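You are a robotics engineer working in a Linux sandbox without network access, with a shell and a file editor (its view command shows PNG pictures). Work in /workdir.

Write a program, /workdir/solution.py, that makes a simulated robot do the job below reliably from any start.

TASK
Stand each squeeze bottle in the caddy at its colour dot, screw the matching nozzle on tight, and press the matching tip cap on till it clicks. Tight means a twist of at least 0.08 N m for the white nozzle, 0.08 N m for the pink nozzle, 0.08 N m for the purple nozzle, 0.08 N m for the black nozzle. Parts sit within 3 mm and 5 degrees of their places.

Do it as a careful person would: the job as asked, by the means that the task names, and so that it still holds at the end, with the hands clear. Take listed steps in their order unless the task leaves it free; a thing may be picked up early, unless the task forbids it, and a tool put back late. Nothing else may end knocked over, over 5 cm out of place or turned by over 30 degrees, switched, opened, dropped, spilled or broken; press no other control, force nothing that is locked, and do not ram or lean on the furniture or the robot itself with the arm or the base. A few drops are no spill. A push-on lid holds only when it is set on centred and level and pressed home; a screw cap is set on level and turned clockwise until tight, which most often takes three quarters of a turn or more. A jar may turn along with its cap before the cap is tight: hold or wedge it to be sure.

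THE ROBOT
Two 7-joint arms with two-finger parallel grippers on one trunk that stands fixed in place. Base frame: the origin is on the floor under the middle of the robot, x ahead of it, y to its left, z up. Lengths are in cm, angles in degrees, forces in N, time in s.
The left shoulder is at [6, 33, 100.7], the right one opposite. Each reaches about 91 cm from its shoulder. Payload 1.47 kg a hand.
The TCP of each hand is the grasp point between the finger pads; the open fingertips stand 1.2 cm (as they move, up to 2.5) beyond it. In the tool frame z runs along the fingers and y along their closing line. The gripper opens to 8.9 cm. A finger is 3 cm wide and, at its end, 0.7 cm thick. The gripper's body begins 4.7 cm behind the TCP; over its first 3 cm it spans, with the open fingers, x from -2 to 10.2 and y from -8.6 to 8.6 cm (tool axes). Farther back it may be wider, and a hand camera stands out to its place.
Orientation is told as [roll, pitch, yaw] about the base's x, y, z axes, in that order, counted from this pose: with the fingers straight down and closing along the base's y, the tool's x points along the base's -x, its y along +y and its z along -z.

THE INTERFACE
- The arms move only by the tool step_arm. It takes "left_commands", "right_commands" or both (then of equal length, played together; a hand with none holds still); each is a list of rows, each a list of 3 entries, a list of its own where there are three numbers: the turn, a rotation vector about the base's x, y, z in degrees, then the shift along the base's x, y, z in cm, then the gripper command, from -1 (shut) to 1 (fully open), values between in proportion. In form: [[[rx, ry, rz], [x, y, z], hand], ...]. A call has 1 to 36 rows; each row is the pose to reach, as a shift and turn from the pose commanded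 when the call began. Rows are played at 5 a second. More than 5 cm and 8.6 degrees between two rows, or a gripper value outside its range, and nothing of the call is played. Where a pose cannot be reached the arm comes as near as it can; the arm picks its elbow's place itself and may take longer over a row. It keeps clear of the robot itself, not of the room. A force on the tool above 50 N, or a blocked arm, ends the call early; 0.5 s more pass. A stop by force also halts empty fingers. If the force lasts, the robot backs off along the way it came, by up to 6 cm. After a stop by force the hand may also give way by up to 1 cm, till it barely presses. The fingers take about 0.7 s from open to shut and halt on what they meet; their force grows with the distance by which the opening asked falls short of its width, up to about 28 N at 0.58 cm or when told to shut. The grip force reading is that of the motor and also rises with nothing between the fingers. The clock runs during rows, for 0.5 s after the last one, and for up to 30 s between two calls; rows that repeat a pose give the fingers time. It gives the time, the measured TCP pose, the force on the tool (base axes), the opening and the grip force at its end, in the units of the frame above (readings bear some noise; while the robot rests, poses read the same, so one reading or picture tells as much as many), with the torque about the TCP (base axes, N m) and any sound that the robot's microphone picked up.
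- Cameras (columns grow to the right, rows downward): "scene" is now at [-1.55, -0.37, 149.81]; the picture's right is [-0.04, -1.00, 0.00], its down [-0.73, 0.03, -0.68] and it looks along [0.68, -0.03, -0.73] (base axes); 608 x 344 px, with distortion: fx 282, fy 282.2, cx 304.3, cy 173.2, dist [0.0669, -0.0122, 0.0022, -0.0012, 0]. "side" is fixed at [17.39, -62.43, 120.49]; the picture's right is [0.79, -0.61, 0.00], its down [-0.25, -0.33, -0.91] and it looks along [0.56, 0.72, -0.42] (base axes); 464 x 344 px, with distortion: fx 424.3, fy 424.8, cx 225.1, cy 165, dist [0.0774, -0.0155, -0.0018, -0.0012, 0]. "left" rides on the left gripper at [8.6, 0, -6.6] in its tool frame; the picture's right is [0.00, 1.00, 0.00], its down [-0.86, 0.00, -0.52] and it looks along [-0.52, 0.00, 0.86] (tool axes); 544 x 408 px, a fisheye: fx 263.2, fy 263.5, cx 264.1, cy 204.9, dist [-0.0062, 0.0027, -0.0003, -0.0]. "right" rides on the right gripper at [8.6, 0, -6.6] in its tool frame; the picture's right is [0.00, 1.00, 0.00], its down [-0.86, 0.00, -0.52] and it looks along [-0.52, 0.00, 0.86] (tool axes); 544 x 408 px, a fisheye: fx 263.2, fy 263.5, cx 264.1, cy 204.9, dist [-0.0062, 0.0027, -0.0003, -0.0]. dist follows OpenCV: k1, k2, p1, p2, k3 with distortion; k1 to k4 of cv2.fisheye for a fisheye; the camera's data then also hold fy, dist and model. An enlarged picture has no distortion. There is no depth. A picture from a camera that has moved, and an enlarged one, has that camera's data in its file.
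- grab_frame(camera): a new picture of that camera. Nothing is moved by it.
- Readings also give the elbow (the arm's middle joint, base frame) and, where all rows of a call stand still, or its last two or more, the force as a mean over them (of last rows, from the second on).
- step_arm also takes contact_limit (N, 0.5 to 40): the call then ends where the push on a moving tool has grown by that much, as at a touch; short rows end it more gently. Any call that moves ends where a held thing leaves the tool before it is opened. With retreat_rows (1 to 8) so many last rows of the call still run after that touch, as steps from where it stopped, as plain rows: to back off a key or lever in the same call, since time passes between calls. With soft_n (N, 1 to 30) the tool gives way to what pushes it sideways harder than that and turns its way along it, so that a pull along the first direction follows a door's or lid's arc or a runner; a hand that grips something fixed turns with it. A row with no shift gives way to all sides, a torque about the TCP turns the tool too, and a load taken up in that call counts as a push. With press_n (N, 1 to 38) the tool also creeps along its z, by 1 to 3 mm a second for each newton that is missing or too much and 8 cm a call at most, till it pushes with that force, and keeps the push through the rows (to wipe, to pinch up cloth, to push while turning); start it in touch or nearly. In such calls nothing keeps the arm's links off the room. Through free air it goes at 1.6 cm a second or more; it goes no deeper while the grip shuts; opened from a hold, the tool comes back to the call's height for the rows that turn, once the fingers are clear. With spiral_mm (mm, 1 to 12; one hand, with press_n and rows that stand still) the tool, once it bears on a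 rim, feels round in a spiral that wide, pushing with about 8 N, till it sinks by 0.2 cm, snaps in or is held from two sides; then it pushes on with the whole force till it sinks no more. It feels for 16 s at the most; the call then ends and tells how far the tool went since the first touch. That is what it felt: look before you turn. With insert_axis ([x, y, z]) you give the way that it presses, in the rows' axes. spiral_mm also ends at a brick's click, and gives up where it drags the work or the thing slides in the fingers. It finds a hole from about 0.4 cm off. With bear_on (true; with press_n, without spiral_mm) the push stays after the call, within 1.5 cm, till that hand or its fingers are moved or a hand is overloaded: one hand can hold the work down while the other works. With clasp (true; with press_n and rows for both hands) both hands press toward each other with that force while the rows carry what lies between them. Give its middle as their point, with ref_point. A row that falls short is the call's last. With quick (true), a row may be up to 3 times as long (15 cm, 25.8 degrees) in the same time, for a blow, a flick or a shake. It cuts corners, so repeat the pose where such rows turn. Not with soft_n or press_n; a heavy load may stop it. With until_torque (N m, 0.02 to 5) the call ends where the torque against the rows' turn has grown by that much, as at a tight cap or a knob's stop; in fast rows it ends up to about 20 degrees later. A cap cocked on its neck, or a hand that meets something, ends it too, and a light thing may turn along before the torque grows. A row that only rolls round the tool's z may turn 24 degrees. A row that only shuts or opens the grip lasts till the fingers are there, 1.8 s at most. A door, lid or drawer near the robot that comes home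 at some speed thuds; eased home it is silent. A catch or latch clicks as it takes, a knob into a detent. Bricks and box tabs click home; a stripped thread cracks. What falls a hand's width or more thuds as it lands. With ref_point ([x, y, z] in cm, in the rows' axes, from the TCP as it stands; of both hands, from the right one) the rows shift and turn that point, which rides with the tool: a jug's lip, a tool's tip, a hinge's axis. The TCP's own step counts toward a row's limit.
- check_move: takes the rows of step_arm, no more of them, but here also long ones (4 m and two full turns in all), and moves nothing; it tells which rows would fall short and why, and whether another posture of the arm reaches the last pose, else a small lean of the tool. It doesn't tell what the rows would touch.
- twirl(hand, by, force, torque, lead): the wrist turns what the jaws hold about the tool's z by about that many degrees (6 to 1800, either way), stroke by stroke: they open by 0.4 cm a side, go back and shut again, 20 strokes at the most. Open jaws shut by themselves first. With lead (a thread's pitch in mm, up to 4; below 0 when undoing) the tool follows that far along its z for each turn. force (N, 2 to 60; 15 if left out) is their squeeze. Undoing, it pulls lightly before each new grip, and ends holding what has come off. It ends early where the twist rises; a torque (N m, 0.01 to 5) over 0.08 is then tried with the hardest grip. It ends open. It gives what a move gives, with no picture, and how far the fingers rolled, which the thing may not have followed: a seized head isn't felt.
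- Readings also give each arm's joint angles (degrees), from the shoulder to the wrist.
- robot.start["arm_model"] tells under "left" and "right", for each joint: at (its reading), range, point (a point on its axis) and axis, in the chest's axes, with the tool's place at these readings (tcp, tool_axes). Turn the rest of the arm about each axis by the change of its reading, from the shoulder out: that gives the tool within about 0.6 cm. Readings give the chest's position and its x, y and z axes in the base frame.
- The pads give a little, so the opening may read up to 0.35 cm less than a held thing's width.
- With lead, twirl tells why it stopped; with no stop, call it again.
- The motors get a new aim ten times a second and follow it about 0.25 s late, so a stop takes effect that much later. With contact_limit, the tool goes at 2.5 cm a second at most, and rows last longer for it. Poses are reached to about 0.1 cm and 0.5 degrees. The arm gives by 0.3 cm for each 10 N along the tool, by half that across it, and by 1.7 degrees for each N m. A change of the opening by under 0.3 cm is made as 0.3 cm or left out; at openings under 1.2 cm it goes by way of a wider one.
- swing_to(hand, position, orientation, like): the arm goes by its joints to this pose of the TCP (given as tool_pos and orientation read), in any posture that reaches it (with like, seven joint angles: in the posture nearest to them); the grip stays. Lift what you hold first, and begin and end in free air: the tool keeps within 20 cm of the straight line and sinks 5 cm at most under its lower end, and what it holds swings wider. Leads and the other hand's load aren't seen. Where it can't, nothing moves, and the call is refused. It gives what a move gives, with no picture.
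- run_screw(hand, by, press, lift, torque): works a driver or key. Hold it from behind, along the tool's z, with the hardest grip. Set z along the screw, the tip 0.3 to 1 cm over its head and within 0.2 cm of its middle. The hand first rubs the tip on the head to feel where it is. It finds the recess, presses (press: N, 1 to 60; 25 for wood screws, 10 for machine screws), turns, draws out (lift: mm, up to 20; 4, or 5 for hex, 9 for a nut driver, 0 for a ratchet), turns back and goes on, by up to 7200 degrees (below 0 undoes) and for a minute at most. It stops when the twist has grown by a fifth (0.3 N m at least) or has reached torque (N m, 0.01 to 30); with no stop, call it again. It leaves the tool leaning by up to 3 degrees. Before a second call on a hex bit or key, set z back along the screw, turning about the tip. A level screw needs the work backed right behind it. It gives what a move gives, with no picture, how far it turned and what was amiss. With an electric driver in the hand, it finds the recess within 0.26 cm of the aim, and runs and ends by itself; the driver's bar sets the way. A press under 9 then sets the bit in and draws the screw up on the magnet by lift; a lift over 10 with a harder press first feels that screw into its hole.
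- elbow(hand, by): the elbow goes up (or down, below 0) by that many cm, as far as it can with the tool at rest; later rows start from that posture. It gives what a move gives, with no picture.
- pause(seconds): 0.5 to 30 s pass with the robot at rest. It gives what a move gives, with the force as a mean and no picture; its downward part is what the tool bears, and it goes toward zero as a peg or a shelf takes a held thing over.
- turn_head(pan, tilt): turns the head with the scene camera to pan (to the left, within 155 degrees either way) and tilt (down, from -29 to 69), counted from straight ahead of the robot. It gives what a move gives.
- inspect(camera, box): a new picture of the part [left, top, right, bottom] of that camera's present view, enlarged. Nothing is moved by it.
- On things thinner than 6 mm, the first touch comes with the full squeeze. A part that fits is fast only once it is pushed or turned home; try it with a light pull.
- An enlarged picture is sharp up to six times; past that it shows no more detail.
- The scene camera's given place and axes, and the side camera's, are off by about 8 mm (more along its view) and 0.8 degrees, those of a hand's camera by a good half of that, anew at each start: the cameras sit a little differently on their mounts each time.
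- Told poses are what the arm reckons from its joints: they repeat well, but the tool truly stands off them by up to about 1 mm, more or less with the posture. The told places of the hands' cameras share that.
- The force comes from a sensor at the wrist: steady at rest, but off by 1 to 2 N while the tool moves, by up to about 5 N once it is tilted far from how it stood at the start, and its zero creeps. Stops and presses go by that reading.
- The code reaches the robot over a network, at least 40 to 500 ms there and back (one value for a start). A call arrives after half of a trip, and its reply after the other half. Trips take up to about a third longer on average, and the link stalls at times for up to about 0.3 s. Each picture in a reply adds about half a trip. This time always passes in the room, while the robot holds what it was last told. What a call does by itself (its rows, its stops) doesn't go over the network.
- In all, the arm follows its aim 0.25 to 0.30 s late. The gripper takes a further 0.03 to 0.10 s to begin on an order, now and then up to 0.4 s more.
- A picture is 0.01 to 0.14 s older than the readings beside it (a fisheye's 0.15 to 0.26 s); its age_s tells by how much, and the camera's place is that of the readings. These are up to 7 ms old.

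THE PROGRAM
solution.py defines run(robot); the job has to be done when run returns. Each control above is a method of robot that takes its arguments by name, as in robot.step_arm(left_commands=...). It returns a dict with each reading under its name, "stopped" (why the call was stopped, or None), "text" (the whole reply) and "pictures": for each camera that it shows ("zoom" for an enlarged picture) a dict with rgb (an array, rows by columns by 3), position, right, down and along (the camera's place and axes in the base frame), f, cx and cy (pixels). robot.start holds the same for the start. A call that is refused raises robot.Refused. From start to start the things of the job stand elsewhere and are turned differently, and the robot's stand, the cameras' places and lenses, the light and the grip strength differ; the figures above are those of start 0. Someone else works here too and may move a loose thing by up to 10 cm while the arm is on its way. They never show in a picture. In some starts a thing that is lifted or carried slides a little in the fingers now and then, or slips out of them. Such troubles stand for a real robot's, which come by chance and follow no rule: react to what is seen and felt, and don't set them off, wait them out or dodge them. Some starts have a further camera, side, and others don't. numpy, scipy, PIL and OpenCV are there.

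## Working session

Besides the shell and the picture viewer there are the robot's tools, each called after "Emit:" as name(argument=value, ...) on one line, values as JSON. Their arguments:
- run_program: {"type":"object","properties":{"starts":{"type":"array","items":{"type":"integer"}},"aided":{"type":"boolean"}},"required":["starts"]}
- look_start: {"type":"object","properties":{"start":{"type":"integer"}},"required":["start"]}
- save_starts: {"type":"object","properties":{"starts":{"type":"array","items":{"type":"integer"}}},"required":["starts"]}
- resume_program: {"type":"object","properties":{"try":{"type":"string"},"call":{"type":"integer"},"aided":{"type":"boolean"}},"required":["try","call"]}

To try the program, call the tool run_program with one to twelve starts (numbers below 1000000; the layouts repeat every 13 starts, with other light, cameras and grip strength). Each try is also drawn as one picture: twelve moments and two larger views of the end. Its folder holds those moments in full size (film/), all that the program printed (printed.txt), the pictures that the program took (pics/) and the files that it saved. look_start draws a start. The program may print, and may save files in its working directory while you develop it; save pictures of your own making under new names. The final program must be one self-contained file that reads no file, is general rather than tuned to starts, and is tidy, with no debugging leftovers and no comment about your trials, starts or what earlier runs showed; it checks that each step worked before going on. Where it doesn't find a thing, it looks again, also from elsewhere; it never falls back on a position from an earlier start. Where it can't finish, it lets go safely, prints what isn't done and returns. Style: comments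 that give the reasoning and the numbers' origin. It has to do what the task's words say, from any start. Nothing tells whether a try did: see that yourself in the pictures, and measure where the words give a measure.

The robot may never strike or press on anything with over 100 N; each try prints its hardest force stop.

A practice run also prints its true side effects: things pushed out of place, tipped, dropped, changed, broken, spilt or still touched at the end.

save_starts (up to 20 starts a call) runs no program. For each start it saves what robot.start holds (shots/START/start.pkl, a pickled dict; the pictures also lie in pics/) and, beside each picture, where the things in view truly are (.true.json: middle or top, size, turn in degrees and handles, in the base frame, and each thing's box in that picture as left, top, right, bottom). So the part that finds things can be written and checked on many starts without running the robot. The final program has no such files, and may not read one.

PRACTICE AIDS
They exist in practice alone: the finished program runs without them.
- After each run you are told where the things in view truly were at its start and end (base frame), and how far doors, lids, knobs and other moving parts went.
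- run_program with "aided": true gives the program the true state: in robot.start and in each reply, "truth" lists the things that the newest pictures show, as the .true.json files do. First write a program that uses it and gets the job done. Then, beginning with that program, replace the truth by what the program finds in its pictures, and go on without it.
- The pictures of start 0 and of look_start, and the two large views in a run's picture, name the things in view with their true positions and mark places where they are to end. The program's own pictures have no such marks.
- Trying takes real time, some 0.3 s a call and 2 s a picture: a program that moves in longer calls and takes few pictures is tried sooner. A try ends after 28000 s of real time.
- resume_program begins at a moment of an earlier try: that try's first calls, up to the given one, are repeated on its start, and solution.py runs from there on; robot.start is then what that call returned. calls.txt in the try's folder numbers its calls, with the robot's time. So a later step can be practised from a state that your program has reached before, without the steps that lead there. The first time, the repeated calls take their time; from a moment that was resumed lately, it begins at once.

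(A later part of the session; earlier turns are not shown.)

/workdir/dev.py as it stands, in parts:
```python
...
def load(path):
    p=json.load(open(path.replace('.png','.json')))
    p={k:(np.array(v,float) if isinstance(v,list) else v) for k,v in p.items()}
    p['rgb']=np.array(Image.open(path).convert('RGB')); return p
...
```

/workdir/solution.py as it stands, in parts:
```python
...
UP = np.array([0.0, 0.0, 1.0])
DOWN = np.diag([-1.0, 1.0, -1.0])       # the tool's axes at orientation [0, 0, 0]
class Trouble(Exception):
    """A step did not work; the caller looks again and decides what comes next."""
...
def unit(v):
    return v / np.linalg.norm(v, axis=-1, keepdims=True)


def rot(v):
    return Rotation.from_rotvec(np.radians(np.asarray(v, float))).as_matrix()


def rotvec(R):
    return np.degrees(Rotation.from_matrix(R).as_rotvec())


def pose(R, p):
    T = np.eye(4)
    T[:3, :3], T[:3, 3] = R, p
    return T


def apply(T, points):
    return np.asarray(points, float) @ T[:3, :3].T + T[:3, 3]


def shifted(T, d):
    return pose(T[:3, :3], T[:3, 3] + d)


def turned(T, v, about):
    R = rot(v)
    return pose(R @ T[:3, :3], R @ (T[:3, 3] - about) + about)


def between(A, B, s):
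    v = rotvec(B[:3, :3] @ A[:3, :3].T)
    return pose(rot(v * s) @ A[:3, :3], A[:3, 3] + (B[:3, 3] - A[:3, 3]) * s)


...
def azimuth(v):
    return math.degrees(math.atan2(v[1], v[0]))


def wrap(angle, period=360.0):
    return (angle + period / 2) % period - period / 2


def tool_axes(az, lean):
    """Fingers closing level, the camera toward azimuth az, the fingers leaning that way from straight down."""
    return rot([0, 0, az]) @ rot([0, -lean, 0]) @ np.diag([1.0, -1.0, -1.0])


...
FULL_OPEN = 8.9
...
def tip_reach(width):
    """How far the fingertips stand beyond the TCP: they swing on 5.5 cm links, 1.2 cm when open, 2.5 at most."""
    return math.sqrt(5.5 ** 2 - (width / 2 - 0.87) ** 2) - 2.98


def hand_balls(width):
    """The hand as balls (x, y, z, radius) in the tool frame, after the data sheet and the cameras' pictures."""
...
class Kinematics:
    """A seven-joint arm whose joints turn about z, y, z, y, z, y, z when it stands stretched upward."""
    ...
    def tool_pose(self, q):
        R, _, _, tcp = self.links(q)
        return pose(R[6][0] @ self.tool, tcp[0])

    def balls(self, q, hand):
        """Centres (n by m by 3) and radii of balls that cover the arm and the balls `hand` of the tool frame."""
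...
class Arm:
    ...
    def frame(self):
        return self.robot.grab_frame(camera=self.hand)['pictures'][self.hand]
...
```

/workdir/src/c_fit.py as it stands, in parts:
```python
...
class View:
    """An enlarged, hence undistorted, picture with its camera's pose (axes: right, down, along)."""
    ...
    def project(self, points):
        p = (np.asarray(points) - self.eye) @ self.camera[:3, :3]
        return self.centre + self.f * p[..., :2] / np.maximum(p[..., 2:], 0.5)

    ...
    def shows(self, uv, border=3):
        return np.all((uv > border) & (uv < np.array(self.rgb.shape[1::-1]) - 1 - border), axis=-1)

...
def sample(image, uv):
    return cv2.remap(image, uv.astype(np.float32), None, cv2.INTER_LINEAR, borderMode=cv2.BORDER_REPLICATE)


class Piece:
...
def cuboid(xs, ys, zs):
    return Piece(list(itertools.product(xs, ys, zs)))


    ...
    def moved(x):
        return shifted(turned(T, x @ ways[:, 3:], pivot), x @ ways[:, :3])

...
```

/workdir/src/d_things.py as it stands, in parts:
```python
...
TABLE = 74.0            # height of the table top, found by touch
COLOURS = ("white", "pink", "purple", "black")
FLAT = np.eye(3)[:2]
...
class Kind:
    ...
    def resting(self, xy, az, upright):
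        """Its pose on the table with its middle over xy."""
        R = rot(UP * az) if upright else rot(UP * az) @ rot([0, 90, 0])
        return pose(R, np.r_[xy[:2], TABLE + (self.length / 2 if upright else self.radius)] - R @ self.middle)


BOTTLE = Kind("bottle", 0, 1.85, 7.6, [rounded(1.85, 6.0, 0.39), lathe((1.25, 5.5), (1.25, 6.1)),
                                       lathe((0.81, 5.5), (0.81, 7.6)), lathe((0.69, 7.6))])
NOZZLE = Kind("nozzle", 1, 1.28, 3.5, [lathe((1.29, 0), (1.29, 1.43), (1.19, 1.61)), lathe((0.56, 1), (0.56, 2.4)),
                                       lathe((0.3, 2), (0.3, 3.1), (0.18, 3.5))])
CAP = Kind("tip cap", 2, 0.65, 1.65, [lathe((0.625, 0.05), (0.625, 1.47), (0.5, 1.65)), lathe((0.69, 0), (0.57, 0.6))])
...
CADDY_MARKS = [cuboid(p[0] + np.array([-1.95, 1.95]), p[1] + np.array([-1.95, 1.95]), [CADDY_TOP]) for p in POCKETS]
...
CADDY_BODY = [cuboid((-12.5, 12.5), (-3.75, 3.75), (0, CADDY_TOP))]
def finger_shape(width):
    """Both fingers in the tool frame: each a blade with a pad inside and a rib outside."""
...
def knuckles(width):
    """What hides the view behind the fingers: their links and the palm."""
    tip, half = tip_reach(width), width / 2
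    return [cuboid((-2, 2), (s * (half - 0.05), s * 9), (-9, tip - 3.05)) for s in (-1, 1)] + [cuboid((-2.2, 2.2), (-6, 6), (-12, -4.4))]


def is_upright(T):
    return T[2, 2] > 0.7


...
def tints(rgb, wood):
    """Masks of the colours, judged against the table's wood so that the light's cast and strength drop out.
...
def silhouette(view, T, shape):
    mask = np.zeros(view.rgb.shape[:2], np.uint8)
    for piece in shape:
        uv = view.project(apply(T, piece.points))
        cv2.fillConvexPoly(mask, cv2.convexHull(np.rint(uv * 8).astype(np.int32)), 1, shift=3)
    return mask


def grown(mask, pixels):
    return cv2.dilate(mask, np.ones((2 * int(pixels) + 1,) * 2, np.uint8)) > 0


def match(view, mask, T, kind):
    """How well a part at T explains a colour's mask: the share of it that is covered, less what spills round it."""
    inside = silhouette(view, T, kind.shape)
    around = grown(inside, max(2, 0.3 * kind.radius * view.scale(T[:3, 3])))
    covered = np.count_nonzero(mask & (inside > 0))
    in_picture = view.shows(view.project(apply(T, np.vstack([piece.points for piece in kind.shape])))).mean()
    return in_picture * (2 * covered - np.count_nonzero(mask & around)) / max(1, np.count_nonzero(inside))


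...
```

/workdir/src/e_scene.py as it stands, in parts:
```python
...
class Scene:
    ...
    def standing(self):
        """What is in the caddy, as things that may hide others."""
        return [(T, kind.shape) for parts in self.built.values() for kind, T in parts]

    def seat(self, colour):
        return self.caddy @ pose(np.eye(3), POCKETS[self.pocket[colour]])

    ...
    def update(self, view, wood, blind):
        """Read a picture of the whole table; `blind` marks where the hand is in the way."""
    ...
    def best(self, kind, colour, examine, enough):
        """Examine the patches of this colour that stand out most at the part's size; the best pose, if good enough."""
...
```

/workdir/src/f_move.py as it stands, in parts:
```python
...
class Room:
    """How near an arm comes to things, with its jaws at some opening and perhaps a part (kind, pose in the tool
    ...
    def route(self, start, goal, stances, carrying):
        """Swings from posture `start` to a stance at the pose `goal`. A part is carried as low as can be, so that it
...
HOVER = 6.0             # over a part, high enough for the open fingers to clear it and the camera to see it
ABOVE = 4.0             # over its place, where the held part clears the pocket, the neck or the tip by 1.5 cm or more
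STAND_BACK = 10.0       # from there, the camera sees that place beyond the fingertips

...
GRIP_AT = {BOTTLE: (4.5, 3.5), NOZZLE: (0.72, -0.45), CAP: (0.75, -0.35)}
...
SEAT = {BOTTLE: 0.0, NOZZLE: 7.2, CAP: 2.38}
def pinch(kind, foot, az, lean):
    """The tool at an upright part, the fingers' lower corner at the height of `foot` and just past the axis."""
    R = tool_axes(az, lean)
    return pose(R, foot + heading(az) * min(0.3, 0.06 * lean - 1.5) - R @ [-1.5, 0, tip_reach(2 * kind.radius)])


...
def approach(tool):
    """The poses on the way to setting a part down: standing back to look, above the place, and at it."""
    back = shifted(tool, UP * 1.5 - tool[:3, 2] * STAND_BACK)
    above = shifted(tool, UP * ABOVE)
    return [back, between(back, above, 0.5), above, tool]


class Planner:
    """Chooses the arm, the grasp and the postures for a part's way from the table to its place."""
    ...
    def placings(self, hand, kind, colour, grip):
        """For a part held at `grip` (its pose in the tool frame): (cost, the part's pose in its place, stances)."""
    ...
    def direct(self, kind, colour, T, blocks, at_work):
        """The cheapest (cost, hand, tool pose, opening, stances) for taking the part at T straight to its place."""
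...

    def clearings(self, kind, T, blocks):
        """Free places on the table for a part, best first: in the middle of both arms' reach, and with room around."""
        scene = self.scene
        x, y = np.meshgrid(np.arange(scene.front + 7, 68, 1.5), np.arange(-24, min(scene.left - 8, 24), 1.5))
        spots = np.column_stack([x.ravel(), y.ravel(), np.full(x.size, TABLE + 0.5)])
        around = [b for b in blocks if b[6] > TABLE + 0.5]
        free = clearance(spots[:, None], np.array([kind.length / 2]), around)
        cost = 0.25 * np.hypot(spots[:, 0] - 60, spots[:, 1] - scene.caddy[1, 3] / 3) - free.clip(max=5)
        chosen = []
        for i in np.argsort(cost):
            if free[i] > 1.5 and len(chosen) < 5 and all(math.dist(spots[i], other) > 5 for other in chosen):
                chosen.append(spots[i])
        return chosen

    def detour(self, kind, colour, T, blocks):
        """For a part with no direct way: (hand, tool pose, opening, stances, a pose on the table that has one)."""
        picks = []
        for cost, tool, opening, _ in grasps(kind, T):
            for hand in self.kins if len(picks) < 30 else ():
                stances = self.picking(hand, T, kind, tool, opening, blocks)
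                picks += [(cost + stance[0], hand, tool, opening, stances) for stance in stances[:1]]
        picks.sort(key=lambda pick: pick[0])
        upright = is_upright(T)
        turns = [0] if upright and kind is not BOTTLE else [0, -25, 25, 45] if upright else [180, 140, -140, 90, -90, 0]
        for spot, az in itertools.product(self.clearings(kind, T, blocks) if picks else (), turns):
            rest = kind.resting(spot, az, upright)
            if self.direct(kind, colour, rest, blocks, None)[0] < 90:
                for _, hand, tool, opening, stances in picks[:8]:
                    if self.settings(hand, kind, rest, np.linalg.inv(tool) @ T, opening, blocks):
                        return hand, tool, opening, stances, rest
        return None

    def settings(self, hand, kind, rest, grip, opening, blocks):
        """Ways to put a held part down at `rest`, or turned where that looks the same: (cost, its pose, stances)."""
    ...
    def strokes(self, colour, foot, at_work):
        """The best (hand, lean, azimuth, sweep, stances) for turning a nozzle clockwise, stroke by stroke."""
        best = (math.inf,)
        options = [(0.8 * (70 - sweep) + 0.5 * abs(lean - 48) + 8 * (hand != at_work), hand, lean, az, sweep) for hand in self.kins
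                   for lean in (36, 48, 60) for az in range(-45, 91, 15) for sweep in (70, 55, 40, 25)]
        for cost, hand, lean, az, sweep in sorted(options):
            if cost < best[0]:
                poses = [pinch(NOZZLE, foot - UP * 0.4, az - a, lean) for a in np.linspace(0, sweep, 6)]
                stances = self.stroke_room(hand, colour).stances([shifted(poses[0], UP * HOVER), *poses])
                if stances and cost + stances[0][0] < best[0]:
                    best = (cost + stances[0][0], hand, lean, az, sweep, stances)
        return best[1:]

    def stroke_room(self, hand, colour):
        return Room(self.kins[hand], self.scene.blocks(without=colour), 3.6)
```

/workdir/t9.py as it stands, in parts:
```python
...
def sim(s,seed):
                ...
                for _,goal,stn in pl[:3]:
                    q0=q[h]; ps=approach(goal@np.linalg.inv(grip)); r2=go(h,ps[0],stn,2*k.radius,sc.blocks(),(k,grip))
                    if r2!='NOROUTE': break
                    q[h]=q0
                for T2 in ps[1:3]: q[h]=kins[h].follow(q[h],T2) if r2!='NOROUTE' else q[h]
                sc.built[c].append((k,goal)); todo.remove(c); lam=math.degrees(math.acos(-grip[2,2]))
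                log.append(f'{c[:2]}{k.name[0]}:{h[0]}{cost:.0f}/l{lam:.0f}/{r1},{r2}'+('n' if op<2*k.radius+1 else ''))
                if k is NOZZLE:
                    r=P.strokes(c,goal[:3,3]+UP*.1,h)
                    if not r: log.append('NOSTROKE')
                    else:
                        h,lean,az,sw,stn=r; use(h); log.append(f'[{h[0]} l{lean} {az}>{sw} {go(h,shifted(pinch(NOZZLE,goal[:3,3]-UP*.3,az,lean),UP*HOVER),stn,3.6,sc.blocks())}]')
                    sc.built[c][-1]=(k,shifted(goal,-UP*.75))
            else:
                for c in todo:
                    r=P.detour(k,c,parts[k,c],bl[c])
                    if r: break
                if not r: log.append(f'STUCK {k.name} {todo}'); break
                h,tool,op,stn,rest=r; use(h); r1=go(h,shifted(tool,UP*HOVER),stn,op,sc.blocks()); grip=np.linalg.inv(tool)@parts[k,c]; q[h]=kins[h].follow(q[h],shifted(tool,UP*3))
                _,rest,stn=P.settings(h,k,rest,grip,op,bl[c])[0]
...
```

```bash
cd /workdir
cat > src/g_hand.py <<'E'
# ---------------------------------------------------------------- an arm with its hand and camera

# The hand camera as it is meant to be mounted: its right, down and along axes and its place, in the tool frame.
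MOUNT = pose(np.array([[0, 1, 0], [-0.8557, 0, -0.5174], [-0.5174, 0, 0.8557]]).T, [8.6, 0, -6.6])
# Openings, and the boxes of the camera's picture that show the fingers at them.
FINGER_BOXES = {FULL_OPEN: [(80, 235, 200, 355), (335, 235, 455, 355)], 5.0: [(165, 215, 365, 355)], 1.5: [(204, 215, 324, 335)]}


def apart(A, B):
    """How far two poses differ: centimetres and degrees."""
    return math.dist(A[:3, 3], B[:3, 3]), np.linalg.norm(rotvec(A[:3, :3] @ B[:3, :3].T))


class Arm:
    def __init__(self, robot, hand):
        self.robot, self.hand = robot, hand
        self.kin = Kinematics(robot.start, hand)
        self.lens = robot.start["pictures"][hand]
        self.mount = None           # the camera's true pose in the tool frame
        self.opening = FULL_OPEN    # as ordered
        self.held = None            # the kind of part in the jaws, and its pose in the tool frame
        self.read(robot.start)

    def read(self, reply):
        def get(name):
            return np.array(reply[f"{self.hand}_{name}"])

        self.T = pose(Rotation.from_euler("xyz", get("orientation"), degrees=True).as_matrix() @ DOWN, get("tool_pos"))
        self.q, self.width, self.torque = get("joint angles"), float(get("grip_width")), get("wrist_torque")
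        self.force = get("mean force" if f"{self.hand}_mean force" in reply else "contact_force")
        self.stopped, self.text = reply["stopped"], reply["text"]
        if self.held is not None and self.width < 1.5 * self.held[0].radius:
            kind, self.held = self.held[0], None
            raise Trouble(f"the {kind.name} is no longer between the fingers")

    def play(self, poses, **options):
        """Rows count from the pose last ordered, so giving them from the pose as measured takes up the arm's lag."""
        rows = [[rotvec(T[:3, :3] @ self.T[:3, :3].T).tolist(), (T[:3, 3] - self.T[:3, 3]).tolist(), self.opening / FULL_OPEN * 2 - 1]
                for T in poses]
        self.read(self.robot.step_arm(**{f"{self.hand}_commands": rows}, **options))

    def jaws(self, opening):
        self.opening = opening
        self.play([self.T])

    def line(self, T, step=1.5, **options):
        """A straight move. It ends with two rows at rest, since a picture is up to 0.26 s older than its readings."""
        shift, turn = apart(self.T, T)
        n = min(34, max(1, math.ceil(max(shift / step, turn / 6))))
        self.play([between(self.T, T, min(1, i / n)) for i in range(1, n + 3)], **options)

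    def settle(self, T, within=0.3):
        for _ in range(4):
            self.line(T)
            shift, turn = apart(self.T, T)
            if shift < within and turn < 8 * within:
                return
        if shift > within + 0.2 or turn > 8 * within + 1.5:
            raise Trouble(f"the {self.hand} hand stays {shift:.1f} cm short of its aim")

    def lower(self, T, limit=4.0):
        """Creep to T and stop at a touch; returns whether there was one."""
        self.line(T, step=0.15, contact_limit=limit)
        return self.stopped is not None

    def swing(self, q, splits=2):
        T = self.kin.tool_pose(q)
        with warnings.catch_warnings():
            warnings.simplefilter("ignore")         # a level tool has many equal sets of angles; any will do
            angles = Rotation.from_matrix(T[:3, :3] @ DOWN).as_euler("xyz", degrees=True)
        try:
            self.read(self.robot.swing_to(hand=self.hand, position=T[:3, 3].tolist(), orientation=angles.tolist(), like=q.tolist()))
        except self.robot.Refused:
            if not splits:
                raise Trouble(f"the {self.hand} arm refuses a swing") from None
            self.swing((self.q + q) / 2, splits - 1)
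            self.swing(q, splits - 1)
        if self.stopped is not None:
            raise Trouble(f"the {self.hand} arm was stopped on its way")

    def screens(self):
        return [(self.T, finger_shape(self.width) + knuckles(self.width))]

    def zoom(self, box, camera):
        return View(self.robot.inspect(camera=self.hand, box=[int(b) for b in box])["pictures"]["zoom"], camera)

    def look(self, point, radius):
        """An enlarged picture of what lies within `radius` of the point. A box under 92 pixels shows no more detail."""
        camera, lens = self.T @ self.mount, self.lens
        x, y, z = apply(np.linalg.inv(camera), point)
        middle = [lens["cx"], lens["cy"]] + lens["f"] * math.atan2(math.hypot(x, y), z) * unit(np.array([x, y]))
        half = np.clip(lens["f"] * math.atan2(radius, math.hypot(x, y, z)), 46, 190)
        middle = middle.clip(half, np.array(lens["rgb"].shape[1::-1]) - half)
        return self.zoom([*(middle - half), *(middle + half)], camera)

    def calibrate(self):
        """The camera sits up to 1 cm off its told place; find it from how it sees the fingers at three openings."""
        views = []
        for opening, boxes in FINGER_BOXES.items():
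            self.jaws(opening)
            self.line(self.T)
            views += [(self.zoom(box, MOUNT), self.width) for box in boxes]
        T = np.eye(4)
        for shift, turn in ((1.3, 0), (0.4, 1.2), (0.1, 0.5)):
            sights = [(view, finger_shape(w), [(T, [cuboid((-2, 2), (-8, 8), (-9, tip_reach(w) - 3.05))])]) for view, w in views]
            T, score = fit(T, sights, np.eye(3) * shift, np.eye(3) * turn if turn else ())
        if score < 0.4:
            raise Trouble(f"the {self.hand} camera does not show the fingers clearly")
        self.mount = np.linalg.inv(T) @ MOUNT

    def grip(self, kind, T):
        """Shut the jaws on the part at T. The pads bring it to the middle, and square to themselves."""
        self.jaws(0)
        if abs(self.width - 2 * kind.radius) > 0.25:
            width = self.width
            self.jaws(2 * kind.radius + 1.4)
            raise Trouble(f"the jaws shut to {width:.2f} cm, which is not a {kind.name}'s width")
        at = np.linalg.inv(self.T) @ T
        axis = unit(at[:3, 2] * [1, 0, 1])
        R = np.column_stack([np.cross([0, 1, 0], axis), [0, 1, 0], axis])
        self.held = kind, pose(R, apply(at, kind.middle) * [1, 0, 1] - R @ kind.middle)

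    def release(self):
        kind, self.held = self.held[0], None
        self.jaws(2 * kind.radius + 0.8)

    def review_grip(self):
        """See how the part sits between the pads, where it may have slid or swung. Returns how far it has moved."""
        kind, grip = self.held
        T, (x, y, z) = self.T @ grip, self.T[:3, :3].T
        view = self.look(apply(T, kind.middle), 0.6 * kind.length + 1)
        T, _ = fit(T, [(view, kind.shape, self.screens())], [x * 0.6, z * 0.6], [y * 12], UP * GRIP_AT[kind][0])
        self.held = kind, np.linalg.inv(self.T) @ T
        return apart(grip, self.held[1])

    def twist(self, point):
        """The torque on the tool about the upright through that point."""
        return self.torque[2] + np.cross(self.T[:3, 3] - point, self.force)[2] / 100


E
cat > src/h_job.py <<'E'
# ---------------------------------------------------------------- the job

TRIES = 6               # for each part
PITCH = 0.3             # of the nozzles' thread
RUN_DOWN = 0.75         # how far a nozzle sinks from being set on to being tight: two and a half turns
TIGHT = 0.14            # N m: the 0.08 asked for, and three times the torque reading's noise
# How far over its seat a part first meets the rim of the pocket, the neck or the tip; and how far over it it may stop.
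ENTRY = {BOTTLE: (2.3, 0.4), NOZZLE: (0.4, 0.25), CAP: (1.15, 0.45)}


class Job:
    def __init__(self, robot):
        self.arms = {hand: Arm(robot, hand) for hand in ("left", "right")}
        self.arm = None             # the one at work; the other is parked
        self.scene = Scene()
        self.planner = Planner(self.scene, {hand: arm.kin for hand, arm in self.arms.items()})
        self.wood = None            # the table's colour
        self.known = {}             # (kind, colour): the pose of a loose nozzle or cap
        self.tight = set()

    # -------- getting about

    def room(self, blocks=None):
        arm, = (arm for arm in self.arms.values() if arm is not self.arm)
        centres, radii, _, _ = arm.kin.balls(arm.q)
        hand = hand_balls(arm.width)
        other = np.vstack([centres[0], apply(arm.T, hand[:, :3])]), np.r_[radii, hand[:, 3]]
        return Room(self.arm.kin, self.scene.blocks() if blocks is None else blocks, self.arm.width, self.arm.held, other)

    def go(self, goal, stances=None, blocks=None):
        """Bring the tool to `goal`. A swing may end in another posture than the one asked for: then plan anew."""
        arm, room = self.arm, self.room(blocks)
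        stances = stances or room.stances([goal])
        for _ in range(4):
            hops = room.route(arm.q, goal, stances, arm.held is not None) if stances else None
            if hops is None:
                break
            for q in hops:
                arm.swing(q)
                if np.abs(arm.q - q).max() > 15:
                    break
            else:
                return arm.settle(goal)
        raise Trouble(f"the {arm.hand} arm finds no clear way")

    def park(self):
        side = 1 if self.arm.hand == "left" else -1
        self.go(pose(tool_axes(20 * side, 15), [33, 48 * side, 110]))

    def overlook(self, x, y, lean):
        """Hold the camera 42 cm over the table."""
        R = tool_axes(0, lean)
        self.go(pose(R, [x, y, TABLE + 42] - R @ MOUNT[:3, 3]))

    def use(self, hand):
        if self.arms[hand] is not self.arm:
            self.park()
            self.arm = self.arms[hand]
        if self.arm.mount is None:
            self.overlook(60, 0, 55)        # with the bright table behind the dark fingers
            self.arm.calibrate()
        return self.arm

    # -------- looking

    def survey(self, aside):
        """Look at the whole table, from a little aside if something was missed before."""
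        scene, arm = self.scene, self.use(self.arm.hand)
        y = 8 if scene.left is None else scene.left - 26
        self.overlook(59, y + aside, 22)
        arm.jaws(FULL_OPEN)
        view = arm.look([62, y, TABLE], 40)
        middle = view.project([(x, y + across, TABLE) for x in range(54, 73) for across in range(-12, 13)])
        self.wood = np.median(sample(view.smooth, middle[None])[0], axis=0)
        scene.update(view, self.wood, grown(silhouette(view, *arm.screens()[0]), 3))
        self.known = {(kind, colour): T for (kind, colour), T in self.known.items() if match(view, scene.masks[colour], T, kind) > 0.3}

    def colour_mask(self, view, colour):
        """Close-ups are exposed differently, so judge by the wood that they show themselves."""
        wood = tints(view.smooth, self.wood)["wood"]
        return tints(view.smooth, np.median(view.smooth[wood], axis=0) if wood.mean() > 0.15 else self.wood)[colour]

    def find(self, kind, colour):
        """The pose of a loose part, or None; the hand is where the survey was taken."""
        def examine(spot):
            view = self.arm.look(spot, 5)
            return recognise(view, self.colour_mask(view, colour), kind, spot, self.scene.standing())

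        if kind is BOTTLE:
            return self.scene.bottles.get(colour)
        if (kind, colour) not in self.known:
            T = self.scene.best(kind, colour, examine, 0.5)
            if T is not None:
                self.known[kind, colour] = T
        return self.known.get((kind, colour))

    def close_look(self, kind, colour, T):
        """The pose of a loose part from the hand just over it."""
        spot = apply(T, kind.middle)
        view = self.arm.look(spot, 0.6 * kind.length + 1.5)
        screens = self.arm.screens() + self.scene.standing()
        turns = [UP * 10] if kind is BOTTLE or not is_upright(T) else []
        T, edges = fit(T, [(view, kind.shape, screens)], FLAT * 0.8, turns, kind.middle)
        if edges < 0.35:
            raise Trouble(f"the {colour} {kind.name} is not where it was")
        return T

    def sight(self, level, colour):
        """A close-up of the caddy (level -1) or of a part in it, as `fit` takes it."""
        arm, scene = self.arm, self.scene
        screens = arm.screens() + ([(arm.T @ arm.held[1], arm.held[0].shape)] if arm.held else [])
        if level < 0:
            return arm.look(scene.seat(colour)[:3, 3] + UP * 2, 8), CADDY_MARKS, screens + scene.standing()
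        kind, T = scene.built[colour][level]
        screens += [part for part in scene.standing() if part[0] is not T] + [(scene.caddy, CADDY_BODY)]
        return arm.look(apply(T, UP * kind.length * 0.7), 0.4 * kind.length + 1.8), kind.shape, screens

    def locate(self, level, colour, sights, rise=0.06):
        """Correct the pose of the caddy (level -1) or of a part in it."""
        scene = self.scene
        kind, T = scene.built[colour][level] if level >= 0 else (None, scene.caddy)
        found, edges = fit(T, sights, [*FLAT * 0.6, UP * rise], [UP * (5 if kind else 1)] if level < 1 else [])
        if edges < 0.3:
            raise Trouble(f"the {colour} {kind.name if kind else 'pocket'} is not seen in its place")
        if kind:
            scene.built[colour][level] = kind, found
        else:
            scene.caddy = found

    # -------- moving parts

    def pick(self, kind, colour, T, hand, tool, opening, stances):
        arm = self.use(hand)
        self.known.pop((kind, colour), None)
        arm.jaws(opening)
        self.go(shifted(tool, UP * HOVER), stances)
        seen = self.close_look(kind, colour, T)
        tool = seen @ np.linalg.inv(T) @ tool
        arm.settle(shifted(tool, UP * HOVER), 0.1)
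        if arm.lower(shifted(tool, UP * 0.3)):
            arm.line(shifted(tool, UP * HOVER))
            raise Trouble(f"the fingers touched something on their way down to the {colour} {kind.name}")
        arm.settle(tool, 0.06)
        try:
            arm.grip(kind, seen)
            self.scene.bottles.pop(colour, None)
            self.scene.litter = [b for b in self.scene.litter if b in self.scene.blocks(near=apply(T, kind.middle))]
        finally:
            arm.line(shifted(tool, UP * (3 if arm.held else HOVER)))

    def put_down(self, kind, rests):
        """Set the held part on the table, at the first of these poses that can be reached."""
        arm = self.arm
        for lift, rest in itertools.product((0, 0.4, 1.0), rests):
            ways = self.planner.settings(arm.hand, kind, shifted(rest, UP * lift), arm.held[1], 2 * kind.radius + 0.8, self.scene.blocks())
            if ways:
                _, at, stances = ways[0]
                tool = at @ np.linalg.inv(arm.held[1])
                self.go(shifted(tool, UP * HOVER), stances)
                arm.line(shifted(tool, UP * 1.5))
                arm.lower(shifted(tool, -UP * (lift + 0.2)), 3)
                arm.release()
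                return arm.line(shifted(tool, UP * HOVER))
        raise Trouble(f"there is no place to put the {kind.name} down")

    def place(self, kind, colour):
        """Carry the held part to its place and lower it till it sits; a cap is then pressed home."""
        arm, (entry, play) = self.arm, ENTRY[kind]

        def tool_at(goal):
            """The tool's pose with the part in its place as now known, turned as the goal is."""
            now = self.planner.goal(kind, colour)
            turn = wrap(azimuth(now[:3, 0]) - azimuth(goal[:3, 0]), 90) if kind is BOTTLE else 0
            return pose(rot(UP * turn) @ goal[:3, :3], now[:3, 3]) @ np.linalg.inv(arm.held[1])

        for _ in range(5):
            ways = self.planner.placings(arm.hand, kind, colour, arm.held[1])
            if not ways:
                raise Trouble(f"the {colour} {kind.name} cannot reach its place as it is held")
            _, goal, stances = ways[0]
            self.go(approach(tool_at(goal))[0], stances)
            if arm.review_grip()[1] > 5:
                continue
            sights = [self.sight(kind.level - 1, colour)]
            self.locate(kind.level - 1, colour, sights)
            back, _, above, _ = approach(tool_at(goal))
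            arm.settle(above, 0.1)
            arm.review_grip()
            self.locate(kind.level - 1, colour, sights + [self.sight(kind.level - 1, colour)])
            tool = tool_at(goal)
            arm.settle(shifted(tool, UP * (entry + 0.6)), 0.04)
            arm.lower(shifted(tool, -UP * 0.6), 4 if kind is BOTTLE else 3)
            if arm.T[2, 3] - tool[2, 3] < play and (kind is not CAP or self.press_home()):
                self.scene.built[colour].append((kind, tool @ arm.held[1]))
                arm.release()
                arm.line(above)
                arm.line(back)
                return self.locate(kind.level, colour, [self.sight(kind.level, colour)])
            arm.line(above)
            arm.line(back)
        raise Trouble(f"the {colour} {kind.name} does not go into its place")

    def press_home(self):
        """Press on in small steps till the cap clicks, which takes about 10 N."""
        arm, top = self.arm, self.arm.force[2]
        while "snap" not in arm.text and arm.force[2] - top < 24 and arm.T[2, 3] > TABLE + 8:
            arm.line(shifted(arm.T, -UP * 0.25))
        return "snap" in arm.text

    def screw(self, colour):
        """Turn the nozzle clockwise, stroke by stroke, till it is tight. The square pocket keeps the bottle still."""
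        built = self.scene.built[colour]
        foot = built[0][1][:3, 3] + UP * (SEAT[NOZZLE] - RUN_DOWN + 0.15)
        plan = self.planner.strokes(colour, foot, self.arm.hand)
        if not plan:
            raise Trouble(f"there is no room to turn the {colour} nozzle")
        hand, lean, az, sweep, stances = plan
        arm = self.use(hand)
        arm.jaws(STROKE_OPENING)
        self.go(shifted(pinch(NOZZLE, foot, az, lean), UP * HOVER), stances)
        self.locate(1, colour, [self.sight(1, colour)])
        foot[:2] = built[1][1][:2, 3]
        start = pinch(NOZZLE, foot, az, lean)
        arm.settle(shifted(start, UP * HOVER), 0.1)
        turned_by, twist = 0.0, 0.0
        try:
            if arm.lower(shifted(start, UP * 0.3)):
                raise Trouble(f"the fingers touched something on their way down to the {colour} nozzle")
            while twist < TIGHT and turned_by < 1500:
                arm.line(start)
                arm.grip(*built[1])
                # At 12 degrees a second, the twist rises by about 0.1 N m before a stop takes effect.
                arm.play([shifted(turned(start, -UP * a, foot), -UP * PITCH * a / 360) for a in np.linspace(0, sweep, 1 + round(sweep / 2.4))[1:]],
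                         until_torque=0.14)
                turned_by += apart(arm.T, start)[1]
                twist = arm.twist(foot)
                arm.held = None
                arm.jaws(STROKE_OPENING)
                twist -= arm.twist(foot)
                if twist < TIGHT:
                    arm.play([turned(arm.T, UP * a, foot) for a in np.linspace(0, apart(arm.T, start)[1], 11)[1:]])
        finally:
            arm.line(shifted(arm.T, UP * HOVER))
        built[1] = NOZZLE, pose(built[1][1][:3, :3], foot - UP * 0.15)
        self.locate(1, colour, [self.sight(1, colour)])
        print(f"{colour} nozzle: turned by {turned_by:.0f} degrees, to a twist of {twist:.2f} N m")
        if twist < TIGHT:
            raise Trouble(f"the {colour} nozzle does not come tight")
        self.tight.add(colour)

    # -------- the order of the work

    def due(self, kind, colour):
        """Whether this part is the next that its bottle lacks."""
        count = len(self.scene.built[colour])
        if kind is NOZZLE:
            return count in (1, 2) and colour not in self.tight
        return count == kind.level and (kind is BOTTLE or colour in self.tight)

    def choose(self, kind, colours):
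        """The part that is easiest to take, which makes room round the others: (colour, pose, pick, halfway pose)."""
        poses = {colour: self.find(kind, colour) for colour in colours}
        poses = {colour: T for colour, T in poses.items() if T is not None}
        blocks = {colour: self.scene.blocks(near=apply(T, kind.middle)) for colour, T in poses.items()}
        plans = {colour: self.planner.direct(kind, colour, T, blocks[colour], self.arm.hand) for colour, T in poses.items()}
        for colour in sorted(plans, key=lambda colour: plans[colour][0]):
            if plans[colour][0] < math.inf:
                return colour, poses[colour], plans[colour][1:], None
            plan = self.planner.detour(kind, colour, poses[colour], blocks[colour])
            if plan:
                return colour, poses[colour], plan[:4], plan[4]
        raise Trouble(f"no {' or '.join(colours)} {kind.name} is {'within reach' if poses else 'in sight'}")

    def fit_all(self, kind):
        tries, misses = dict.fromkeys(COLOURS, 0), 0
        while colours := [colour for colour in COLOURS if self.due(kind, colour) and tries[colour] < TRIES]:
            begun = [colour for colour in colours if len(self.scene.built[colour]) > kind.level]
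            try:
                if begun:
                    colours = begun[:1]
                    self.screw(begun[0])
                    continue
                self.survey((0, 9, -9)[misses % 3])
                colour, T, plan, halfway = self.choose(kind, colours)
                colours = [colour]
                self.pick(kind, colour, T, *plan)
                if halfway is None:
                    self.place(kind, colour)
                else:
                    self.put_down(kind, [halfway])
                print(f"{colour} {kind.name}: {'in place' if halfway is None else 'moved to where it can be taken'}")
            except Trouble as trouble:
                print(f"trouble: {trouble}")
                misses += 1
                self.let_go()
            finally:
                tries.update({colour: tries[colour] + 1 for colour in colours})

    def let_go(self):
        """Put down what the hand holds, on a free part of the table."""
        arm = self.arm
        if arm.held is not None:
            kind, grip = arm.held
            spots = self.planner.clearings(kind, self.scene.blocks())
            self.put_down(kind, [kind.resting(spot, az, upright) for upright in sorted((True, False), key=lambda u: u != (grip[2, 2] < -0.5))
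                                 for spot in spots for az in ([0] if upright else [180, 135, -135, 90, -90, 0])])

    def work(self):
        self.arm = self.arms["left"]
        self.use("right")
        for kind in (BOTTLE, NOZZLE, CAP):
            self.fit_all(kind)

    def report(self):
        for colour, parts in self.scene.built.items():
            steps = {"bottle stood in the caddy": len(parts) > 0, "nozzle screwed tight": colour in self.tight, "tip cap pressed on": len(parts) > 2}
            undone = [step for step, done in steps.items() if not done]
            print(f"{colour}: NOT DONE: {', '.join(undone)}" if undone else f"{colour}: done")


def run(robot):
    job = Job(robot)
    for step in (job.work, job.let_go, job.park):
        try:
            step()
        except (Trouble, robot.Refused) as trouble:
            print(f"giving up: {trouble}")
    job.report()
E
python - <<'E'
s=open('/workdir/src/f_move.py').read()
s=s.replace("def clearings(self, kind, T, blocks):","def clearings(self, kind, blocks):").replace("self.clearings(kind, T, blocks)","self.clearings(kind, blocks)")
s=s.replace("poses = [pinch(NOZZLE, foot - UP * 0.4, az - a, lean)","poses = [pinch(NOZZLE, foot, az - a, lean)")
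s=s.replace("""        best = (math.inf,)
        options = [(0.8""","""        best, blocks = (math.inf,), self.scene.blocks(without=colour)
        options = [(0.8""")
s=s.replace("self.stroke_room(hand, colour).stances(","Room(self.kins[hand], blocks, STROKE_OPENING).stances(")
s=s[:s.index("    def stroke_room")].rstrip()+"\n\n\n"
s=s.replace("STAND_BACK = 10.0 ","STROKE_OPENING = 3.6    # the jaws between two turns of a nozzle: 0.5 cm clear of it on either side\nSTAND_BACK = 10.0 ")
open('/workdir/src/f_move.py','w').write(s)
s=open('/workdir/t9.py').read()
s=s.replace("P.strokes(c,goal[:3,3]+UP*.1,h)","P.strokes(c,goal[:3,3]-UP*.6,h)").replace("goal[:3,3]-UP*.3","goal[:3,3]-UP*.6")
open('/workdir/t9.py','w').write(s)
s=open('/workdir/src/d_things.py').read()
s=s.replace("""    in_picture = view.shows(view.project(apply(T, np.vstack([piece.points for piece in kind.shape])))).mean()
    return in_picture * (2""","""    in_picture = view.shows(view.project(apply(T, np.vstack([piece.points for piece in kind.shape])))).all()
    return in_picture * (2""")
open('/workdir/src/d_things.py','w').write(s)
E
cat > src/x_log.py <<'E'


# ================= dev layer (never in the final file)
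import pickle, time, sys, os, copy, traceback
np.set_printoptions(precision=2,suppress=True,linewidth=200)
EV=[]; LOG=open('log.txt','w'); TR={}; N=[0]; RESUME=None
def log(*a): print(f'{N[0]:4d}',*a,file=LOG,flush=True)
_print=print
def print(*a,**k):
    if 'file' not in k: log('>>>',*a)
    _print(*a,**k)
def tkey(t): return (t['centre'],t['yaw'],t['tilt'],t['foot_top_z'])
class Proxy:
    def __init__(s,r): s.r=r; s.Refused=r.Refused; s.start=r.start; s.note(r.start)
    def note(s,r):
        for t in r.get('truth') or []:
            if any(k in t['name'] for k in ('squeeze','nozzle','tip cap','caddy')): TR[t['name']]=t
    def __getattr__(s,name):
        def call(**k):
            N[0]+=1
            try: r=getattr(s.r,name)(**k)
            except s.Refused as e: log(name,'REFUSED',str(e)[:200]); raise
            s.note(r); s.last=r; h=k.get('hand') or k.get('camera') or ('left' if 'left_commands' in k else 'right')
            EV.append(('call',N[0],name,{a:b for a,b in k.items() if 'commands' not in a},{a:b for a,b in r.items() if a not in('pictures',)}))
            extra=[l[:170] for l in r['text'].split('\n') if l and not l.startswith(('left_','right_','chest','head','t:','right joints','left joints','stops so','truth'))]
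            if name!='inspect':
                g=lambda n:np.array(r[f'{h}_{n}'])
                log(f"{r['t']:.0f}s",name[:2],h[0],len(k.get(h+'_commands',[])),g('tool_pos'),'w',g('grip_width'),'F',np.array(r.get(h+'_mean force',g('contact_force'))),'Mz',g('wrist_torque')[2],
                    ('dq %.0f'%np.abs(g('joint angles')-k['like']).max()) if 'like' in k else '',{a:b for a,b in k.items() if a in('contact_limit','until_torque')} or '',extra or '')
            return r
        return call
_zoom=Arm.zoom
def zoom(s,box,camera):
    v=_zoom(s,box,camera); v.n=N[0]; EV.append(('view',N[0],camera.copy(),s.T.copy(),s.width,s.hand,s.robot.last.get('truth'))); v.truth=s.robot.last.get('truth') or []
    return v
Arm.zoom=zoom
_fit=fit
def fit(T,sights,shifts,turns=(),pivot=(0,0,0)):
    R,sc=_fit(T,sights,shifts,turns,pivot); fr=sys._getframe(1); who=fr.f_code.co_name; shape=sights[0][1]
    kind=next((k for k in (BOTTLE,NOZZLE,CAP) if k.shape is shape),None); nm=kind.name if kind else 'caddy' if shape is CADDY_MARKS else 'finger'
    if who!='recognise':
        EV.append(('fit',N[0],who,nm,T,R,sc,[(v.n,[(a,[p.points for p in ps]) for a,ps in scr]) for v,_,scr in sights],np.array(shifts),np.array(turns),pivot))
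        log('   fit',who,nm,'%.2f'%sc,'moved %.2f %.1f'%apart(T,R),terr(sights[-1][0],kind,R) if nm!='finger' else '')
    return R,sc
def terr(v,kind,T):
    mid=apply(T,kind.middle) if kind else T[:3,3]+UP*1.6
    ts=[t for t in v.truth if (kind.name if kind else 'caddy') in t['name']]
    if not ts: return ''
    t=min(ts,key=lambda t:math.dist(t['centre'],mid)); tilt=math.degrees(math.acos(np.clip(T[2,2],-1,1)))
    return f"{t['name']} err {mid-t['centre']} tilt {tilt:.1f}/{t['tilt']} yaw {wrap(azimuth(T[:3,0] if tilt<45 else T[:3,2])-t['yaw'],90):.1f}"
_rec=recognise
def recognise(view,mask,kind,spot,screens=()):
    sc,T=_rec(view,mask,kind,spot,screens); EV.append(('rec',view.n,kind.name,spot,sc,T)); log('   rec',view.n,kind.name,spot,'%.2f'%sc,terr(view,kind,T) if T is not None else '')
    return sc,T
KINDS={k.name:k for k in (BOTTLE,NOZZLE,CAP)}
def state(j):
    sc=j.scene
    return dict(n=N[0],start=j.start0,arm=j.arm.hand,arms={h:(a.mount,a.opening,a.held and (a.held[0].name,a.held[1])) for h,a in j.arms.items()},wood=j.wood,tight=set(j.tight),
        scene=copy.deepcopy({k:v for k,v in vars(sc).items() if k not in('view','masks','built')}),built={c:[(k.name,T) for k,T in p] for c,p in sc.built.items()})
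def wrapm(name):
    f=getattr(Job,name)
    def g(j,*a,**k):
        if name in('survey','screw'): EV.append(('state',N[0],name,state(j)))
        log('==',name,*[getattr(x,'name',x) for x in a if isinstance(x,(str,Kind,int))]); t=time.time()
        try: return f(j,*a,**k)
        except Trouble: raise
        except Exception: log(traceback.format_exc()); raise
    setattr(Job,name,g)
for _n in ('survey','pick','place','screw','put_down','park','let_go'): wrapm(_n)
_init=Job.__init__
def init(j,robot):
    st=None
    if 'arm_model' not in robot.start:
        tr,n=open('/workdir/resume.txt').read().split()[:2]
        st=[e[3] for e in pickle.load(open(f'/workdir/runs/{tr}/ev.pkl','rb')) if e[0]=='state' and e[1]==int(n)][-1]
        robot.start={**st['start'],**robot.start,'pictures':st['start']['pictures']}; N[0]=st['n']
    _init(j,robot); j.start0={k:robot.start[k] for k in('arm_model','chest axes','chest position')}
    j.start0['pictures']={h:{**robot.start['pictures'][h],'rgb':np.broadcast_to(np.uint8(0),(408,544,1))} for h in('left','right')}
    if st:
        j.arm=j.arms[st['arm']]; j.wood=st['wood']; j.tight=st['tight']; vars(j.scene).update(st['scene']); j.scene.built={c:[(KINDS[k],T) for k,T in p] for c,p in st['built'].items()}
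        for h,(m,o,held) in st['arms'].items(): a=j.arms[h]; a.mount=m; a.opening=o; a.held=held and (KINDS[held[0]],held[1])
        j.work=lambda:[j.fit_all(k) for k in (BOTTLE,NOZZLE,CAP)]
Job.__init__=init
_run=run
def run(robot):
    t=time.time()
    try: _run(Proxy(robot))
    finally:
        pickle.dump(EV,open('ev.pkl','wb')); print(f'{N[0]} calls, {time.time()-t:.0f}s real, cpu {time.process_time():.0f}s')
E
cat > mk.sh <<'E'
#!/bin/sh
cd /workdir; cat src/[a-v]_*.py > solution.py
[ "$1" = dev ] && cat src/x_log.py >> solution.py
python -c "import solution" && wc -l solution.py
E
chmod +x mk.sh; ./mk.sh dev
```

```text
1517 solution.py
```

Emit:
run_program(starts=[0], aided=true)

```text
start 0: the program did not end by itself; ended at 56181 s after 38160 calls; force stops 0; side effects: none; picture: runs/015_start0/film.png
truly, at the start (base frame, cm): bottle caddy middle [80.0, 0.0, 75.6], turned -82.0 degrees; white squeeze bottle middle [70.5, -9.7, 77.8], turned -172.0 degrees; pink squeeze bottle middle [70.6, -2.0, 77.8], turned -103.0 degrees; purple squeeze bottle middle [61.8, -23.6, 77.8], turned -7.0 degrees; black squeeze bottle middle [53.5, 14.8, 77.8], turned 90.0 degrees; white nozzle middle [71.0, -15.1, 75.7], turned 179.0 degrees; white tip cap middle [59.2, -6.5, 74.7], turned 108.0 degrees; pink nozzle middle [60.0, -11.7, 75.3], turned -81.0 degrees; pink tip cap middle [62.4, 1.7, 74.7], turned 167.0 degrees; purple nozzle middle [71.2, 17.2, 75.3], turned 170.0 degrees; purple tip cap middle [49.0, -23.2, 74.7], turned -96.0 degrees; black nozzle middle [62.6, 10.5, 75.3], turned 48.0 degrees; black tip cap middle [50.4, -8.1, 74.7], turned -90.0 degrees; green dosing cup middle [54.2, -29.8, 76.0], turned 180.0 degrees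; green dosing cup middle [54.2, -36.4, 76.0], turned 180.0 degrees; green dosing cup middle [54.2, -43.0, 76.0], turned 180.0 degrees
truly, at the end (base frame, cm): bottle caddy middle [78.8, -0.9, 75.6], turned -89.0 degrees; white squeeze bottle middle [79.3, 8.1, 78.6], turned 180.0 degrees; pink squeeze bottle middle [79.5, 2.1, 78.6], turned -90.0 degrees; purple squeeze bottle middle [79.6, -3.8, 78.6], turned 1.0 degrees; black squeeze bottle middle [79.6, -9.9, 78.6], turned 89.0 degrees; white nozzle middle [79.3, 8.1, 83.0], turned -16.0 degrees; white tip cap middle [59.2, -6.5, 74.7], turned 108.0 degrees; pink nozzle middle [79.5, 2.1, 83.0], turned 3.0 degrees; pink tip cap middle [62.4, 1.7, 74.7], turned 167.0 degrees; purple nozzle middle [71.2, 17.2, 75.3], turned 170.0 degrees; purple tip cap middle [49.0, -23.2, 74.7], turned -96.0 degrees; black nozzle middle [79.6, -9.9, 83.0], turned 73.0 degrees; black tip cap middle [50.4, -8.1, 74.7], turned -90.0 degrees; leaflet middle [98.2, -3.4, 87.3], turned -90.0 degrees; red tray middle [79.6, -39.5, 75.2], turned -90.0 degrees; green dosing cup middle [54.2, -29.8, 76.0], turned 180.0 degrees
truly, parts that move: top sink unit drawer slides from 0 (shut) to 475 (open) mm: 0 at the start, 0 to 0 on the way, 0 at the end
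purple bottle: in place
white bottle: in place
pink bottle: in place
black bottle: in place
white nozzle: in place
white nozzle: turned by 1500 degrees, to a twist of -0.03 N m
trouble: the white nozzle does not come tight
white nozzle: turned by 1501 degrees, to a twist of -0.02 N m
trouble: the white nozzle does not come tight
white nozzle: turned by 1500 degrees, to a twist of 0.00 N m
trouble: the white nozzle does not come tight
white nozzle: turned by 1501 degrees, to a twist of -0.02 N m
trouble: the white nozzle does not come tight
white nozzle: turned by 1501 degrees, to a twist of -0.02 N m
trouble: the white nozzle does not come tight
pink nozzle: in place
pink nozzle: turned by 1500 degrees, to a twist of -0.01 N m
trouble: the pink nozzle does not come tight
pink nozzle: turned by 1502 degrees, to a twist of -0.01 N m
trouble: the pink nozzle does not come tight
pink nozzle: turned by 1502 degrees, to a twist of 0.01 N m
trouble: the pink nozzle does not come tight
pink nozzle: turned by 1500 degrees, to a twist of -0.02 N m
trouble: the pink nozzle does not come tight
pink nozzle: turned by 1501 degrees, to a twist of 0.02 N m
trouble: the pink nozzle does not come tight
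trouble: the nozzle is no longer between the fingers
black nozzle: in place
black nozzle: turned by 1503 degrees, to a twist of -0.00 N m
trouble: the black nozzle does not come tight
black nozzle: turned by 1500 degrees, to a twist of -0.02 N m
trouble: the black nozzle does not come tight
```

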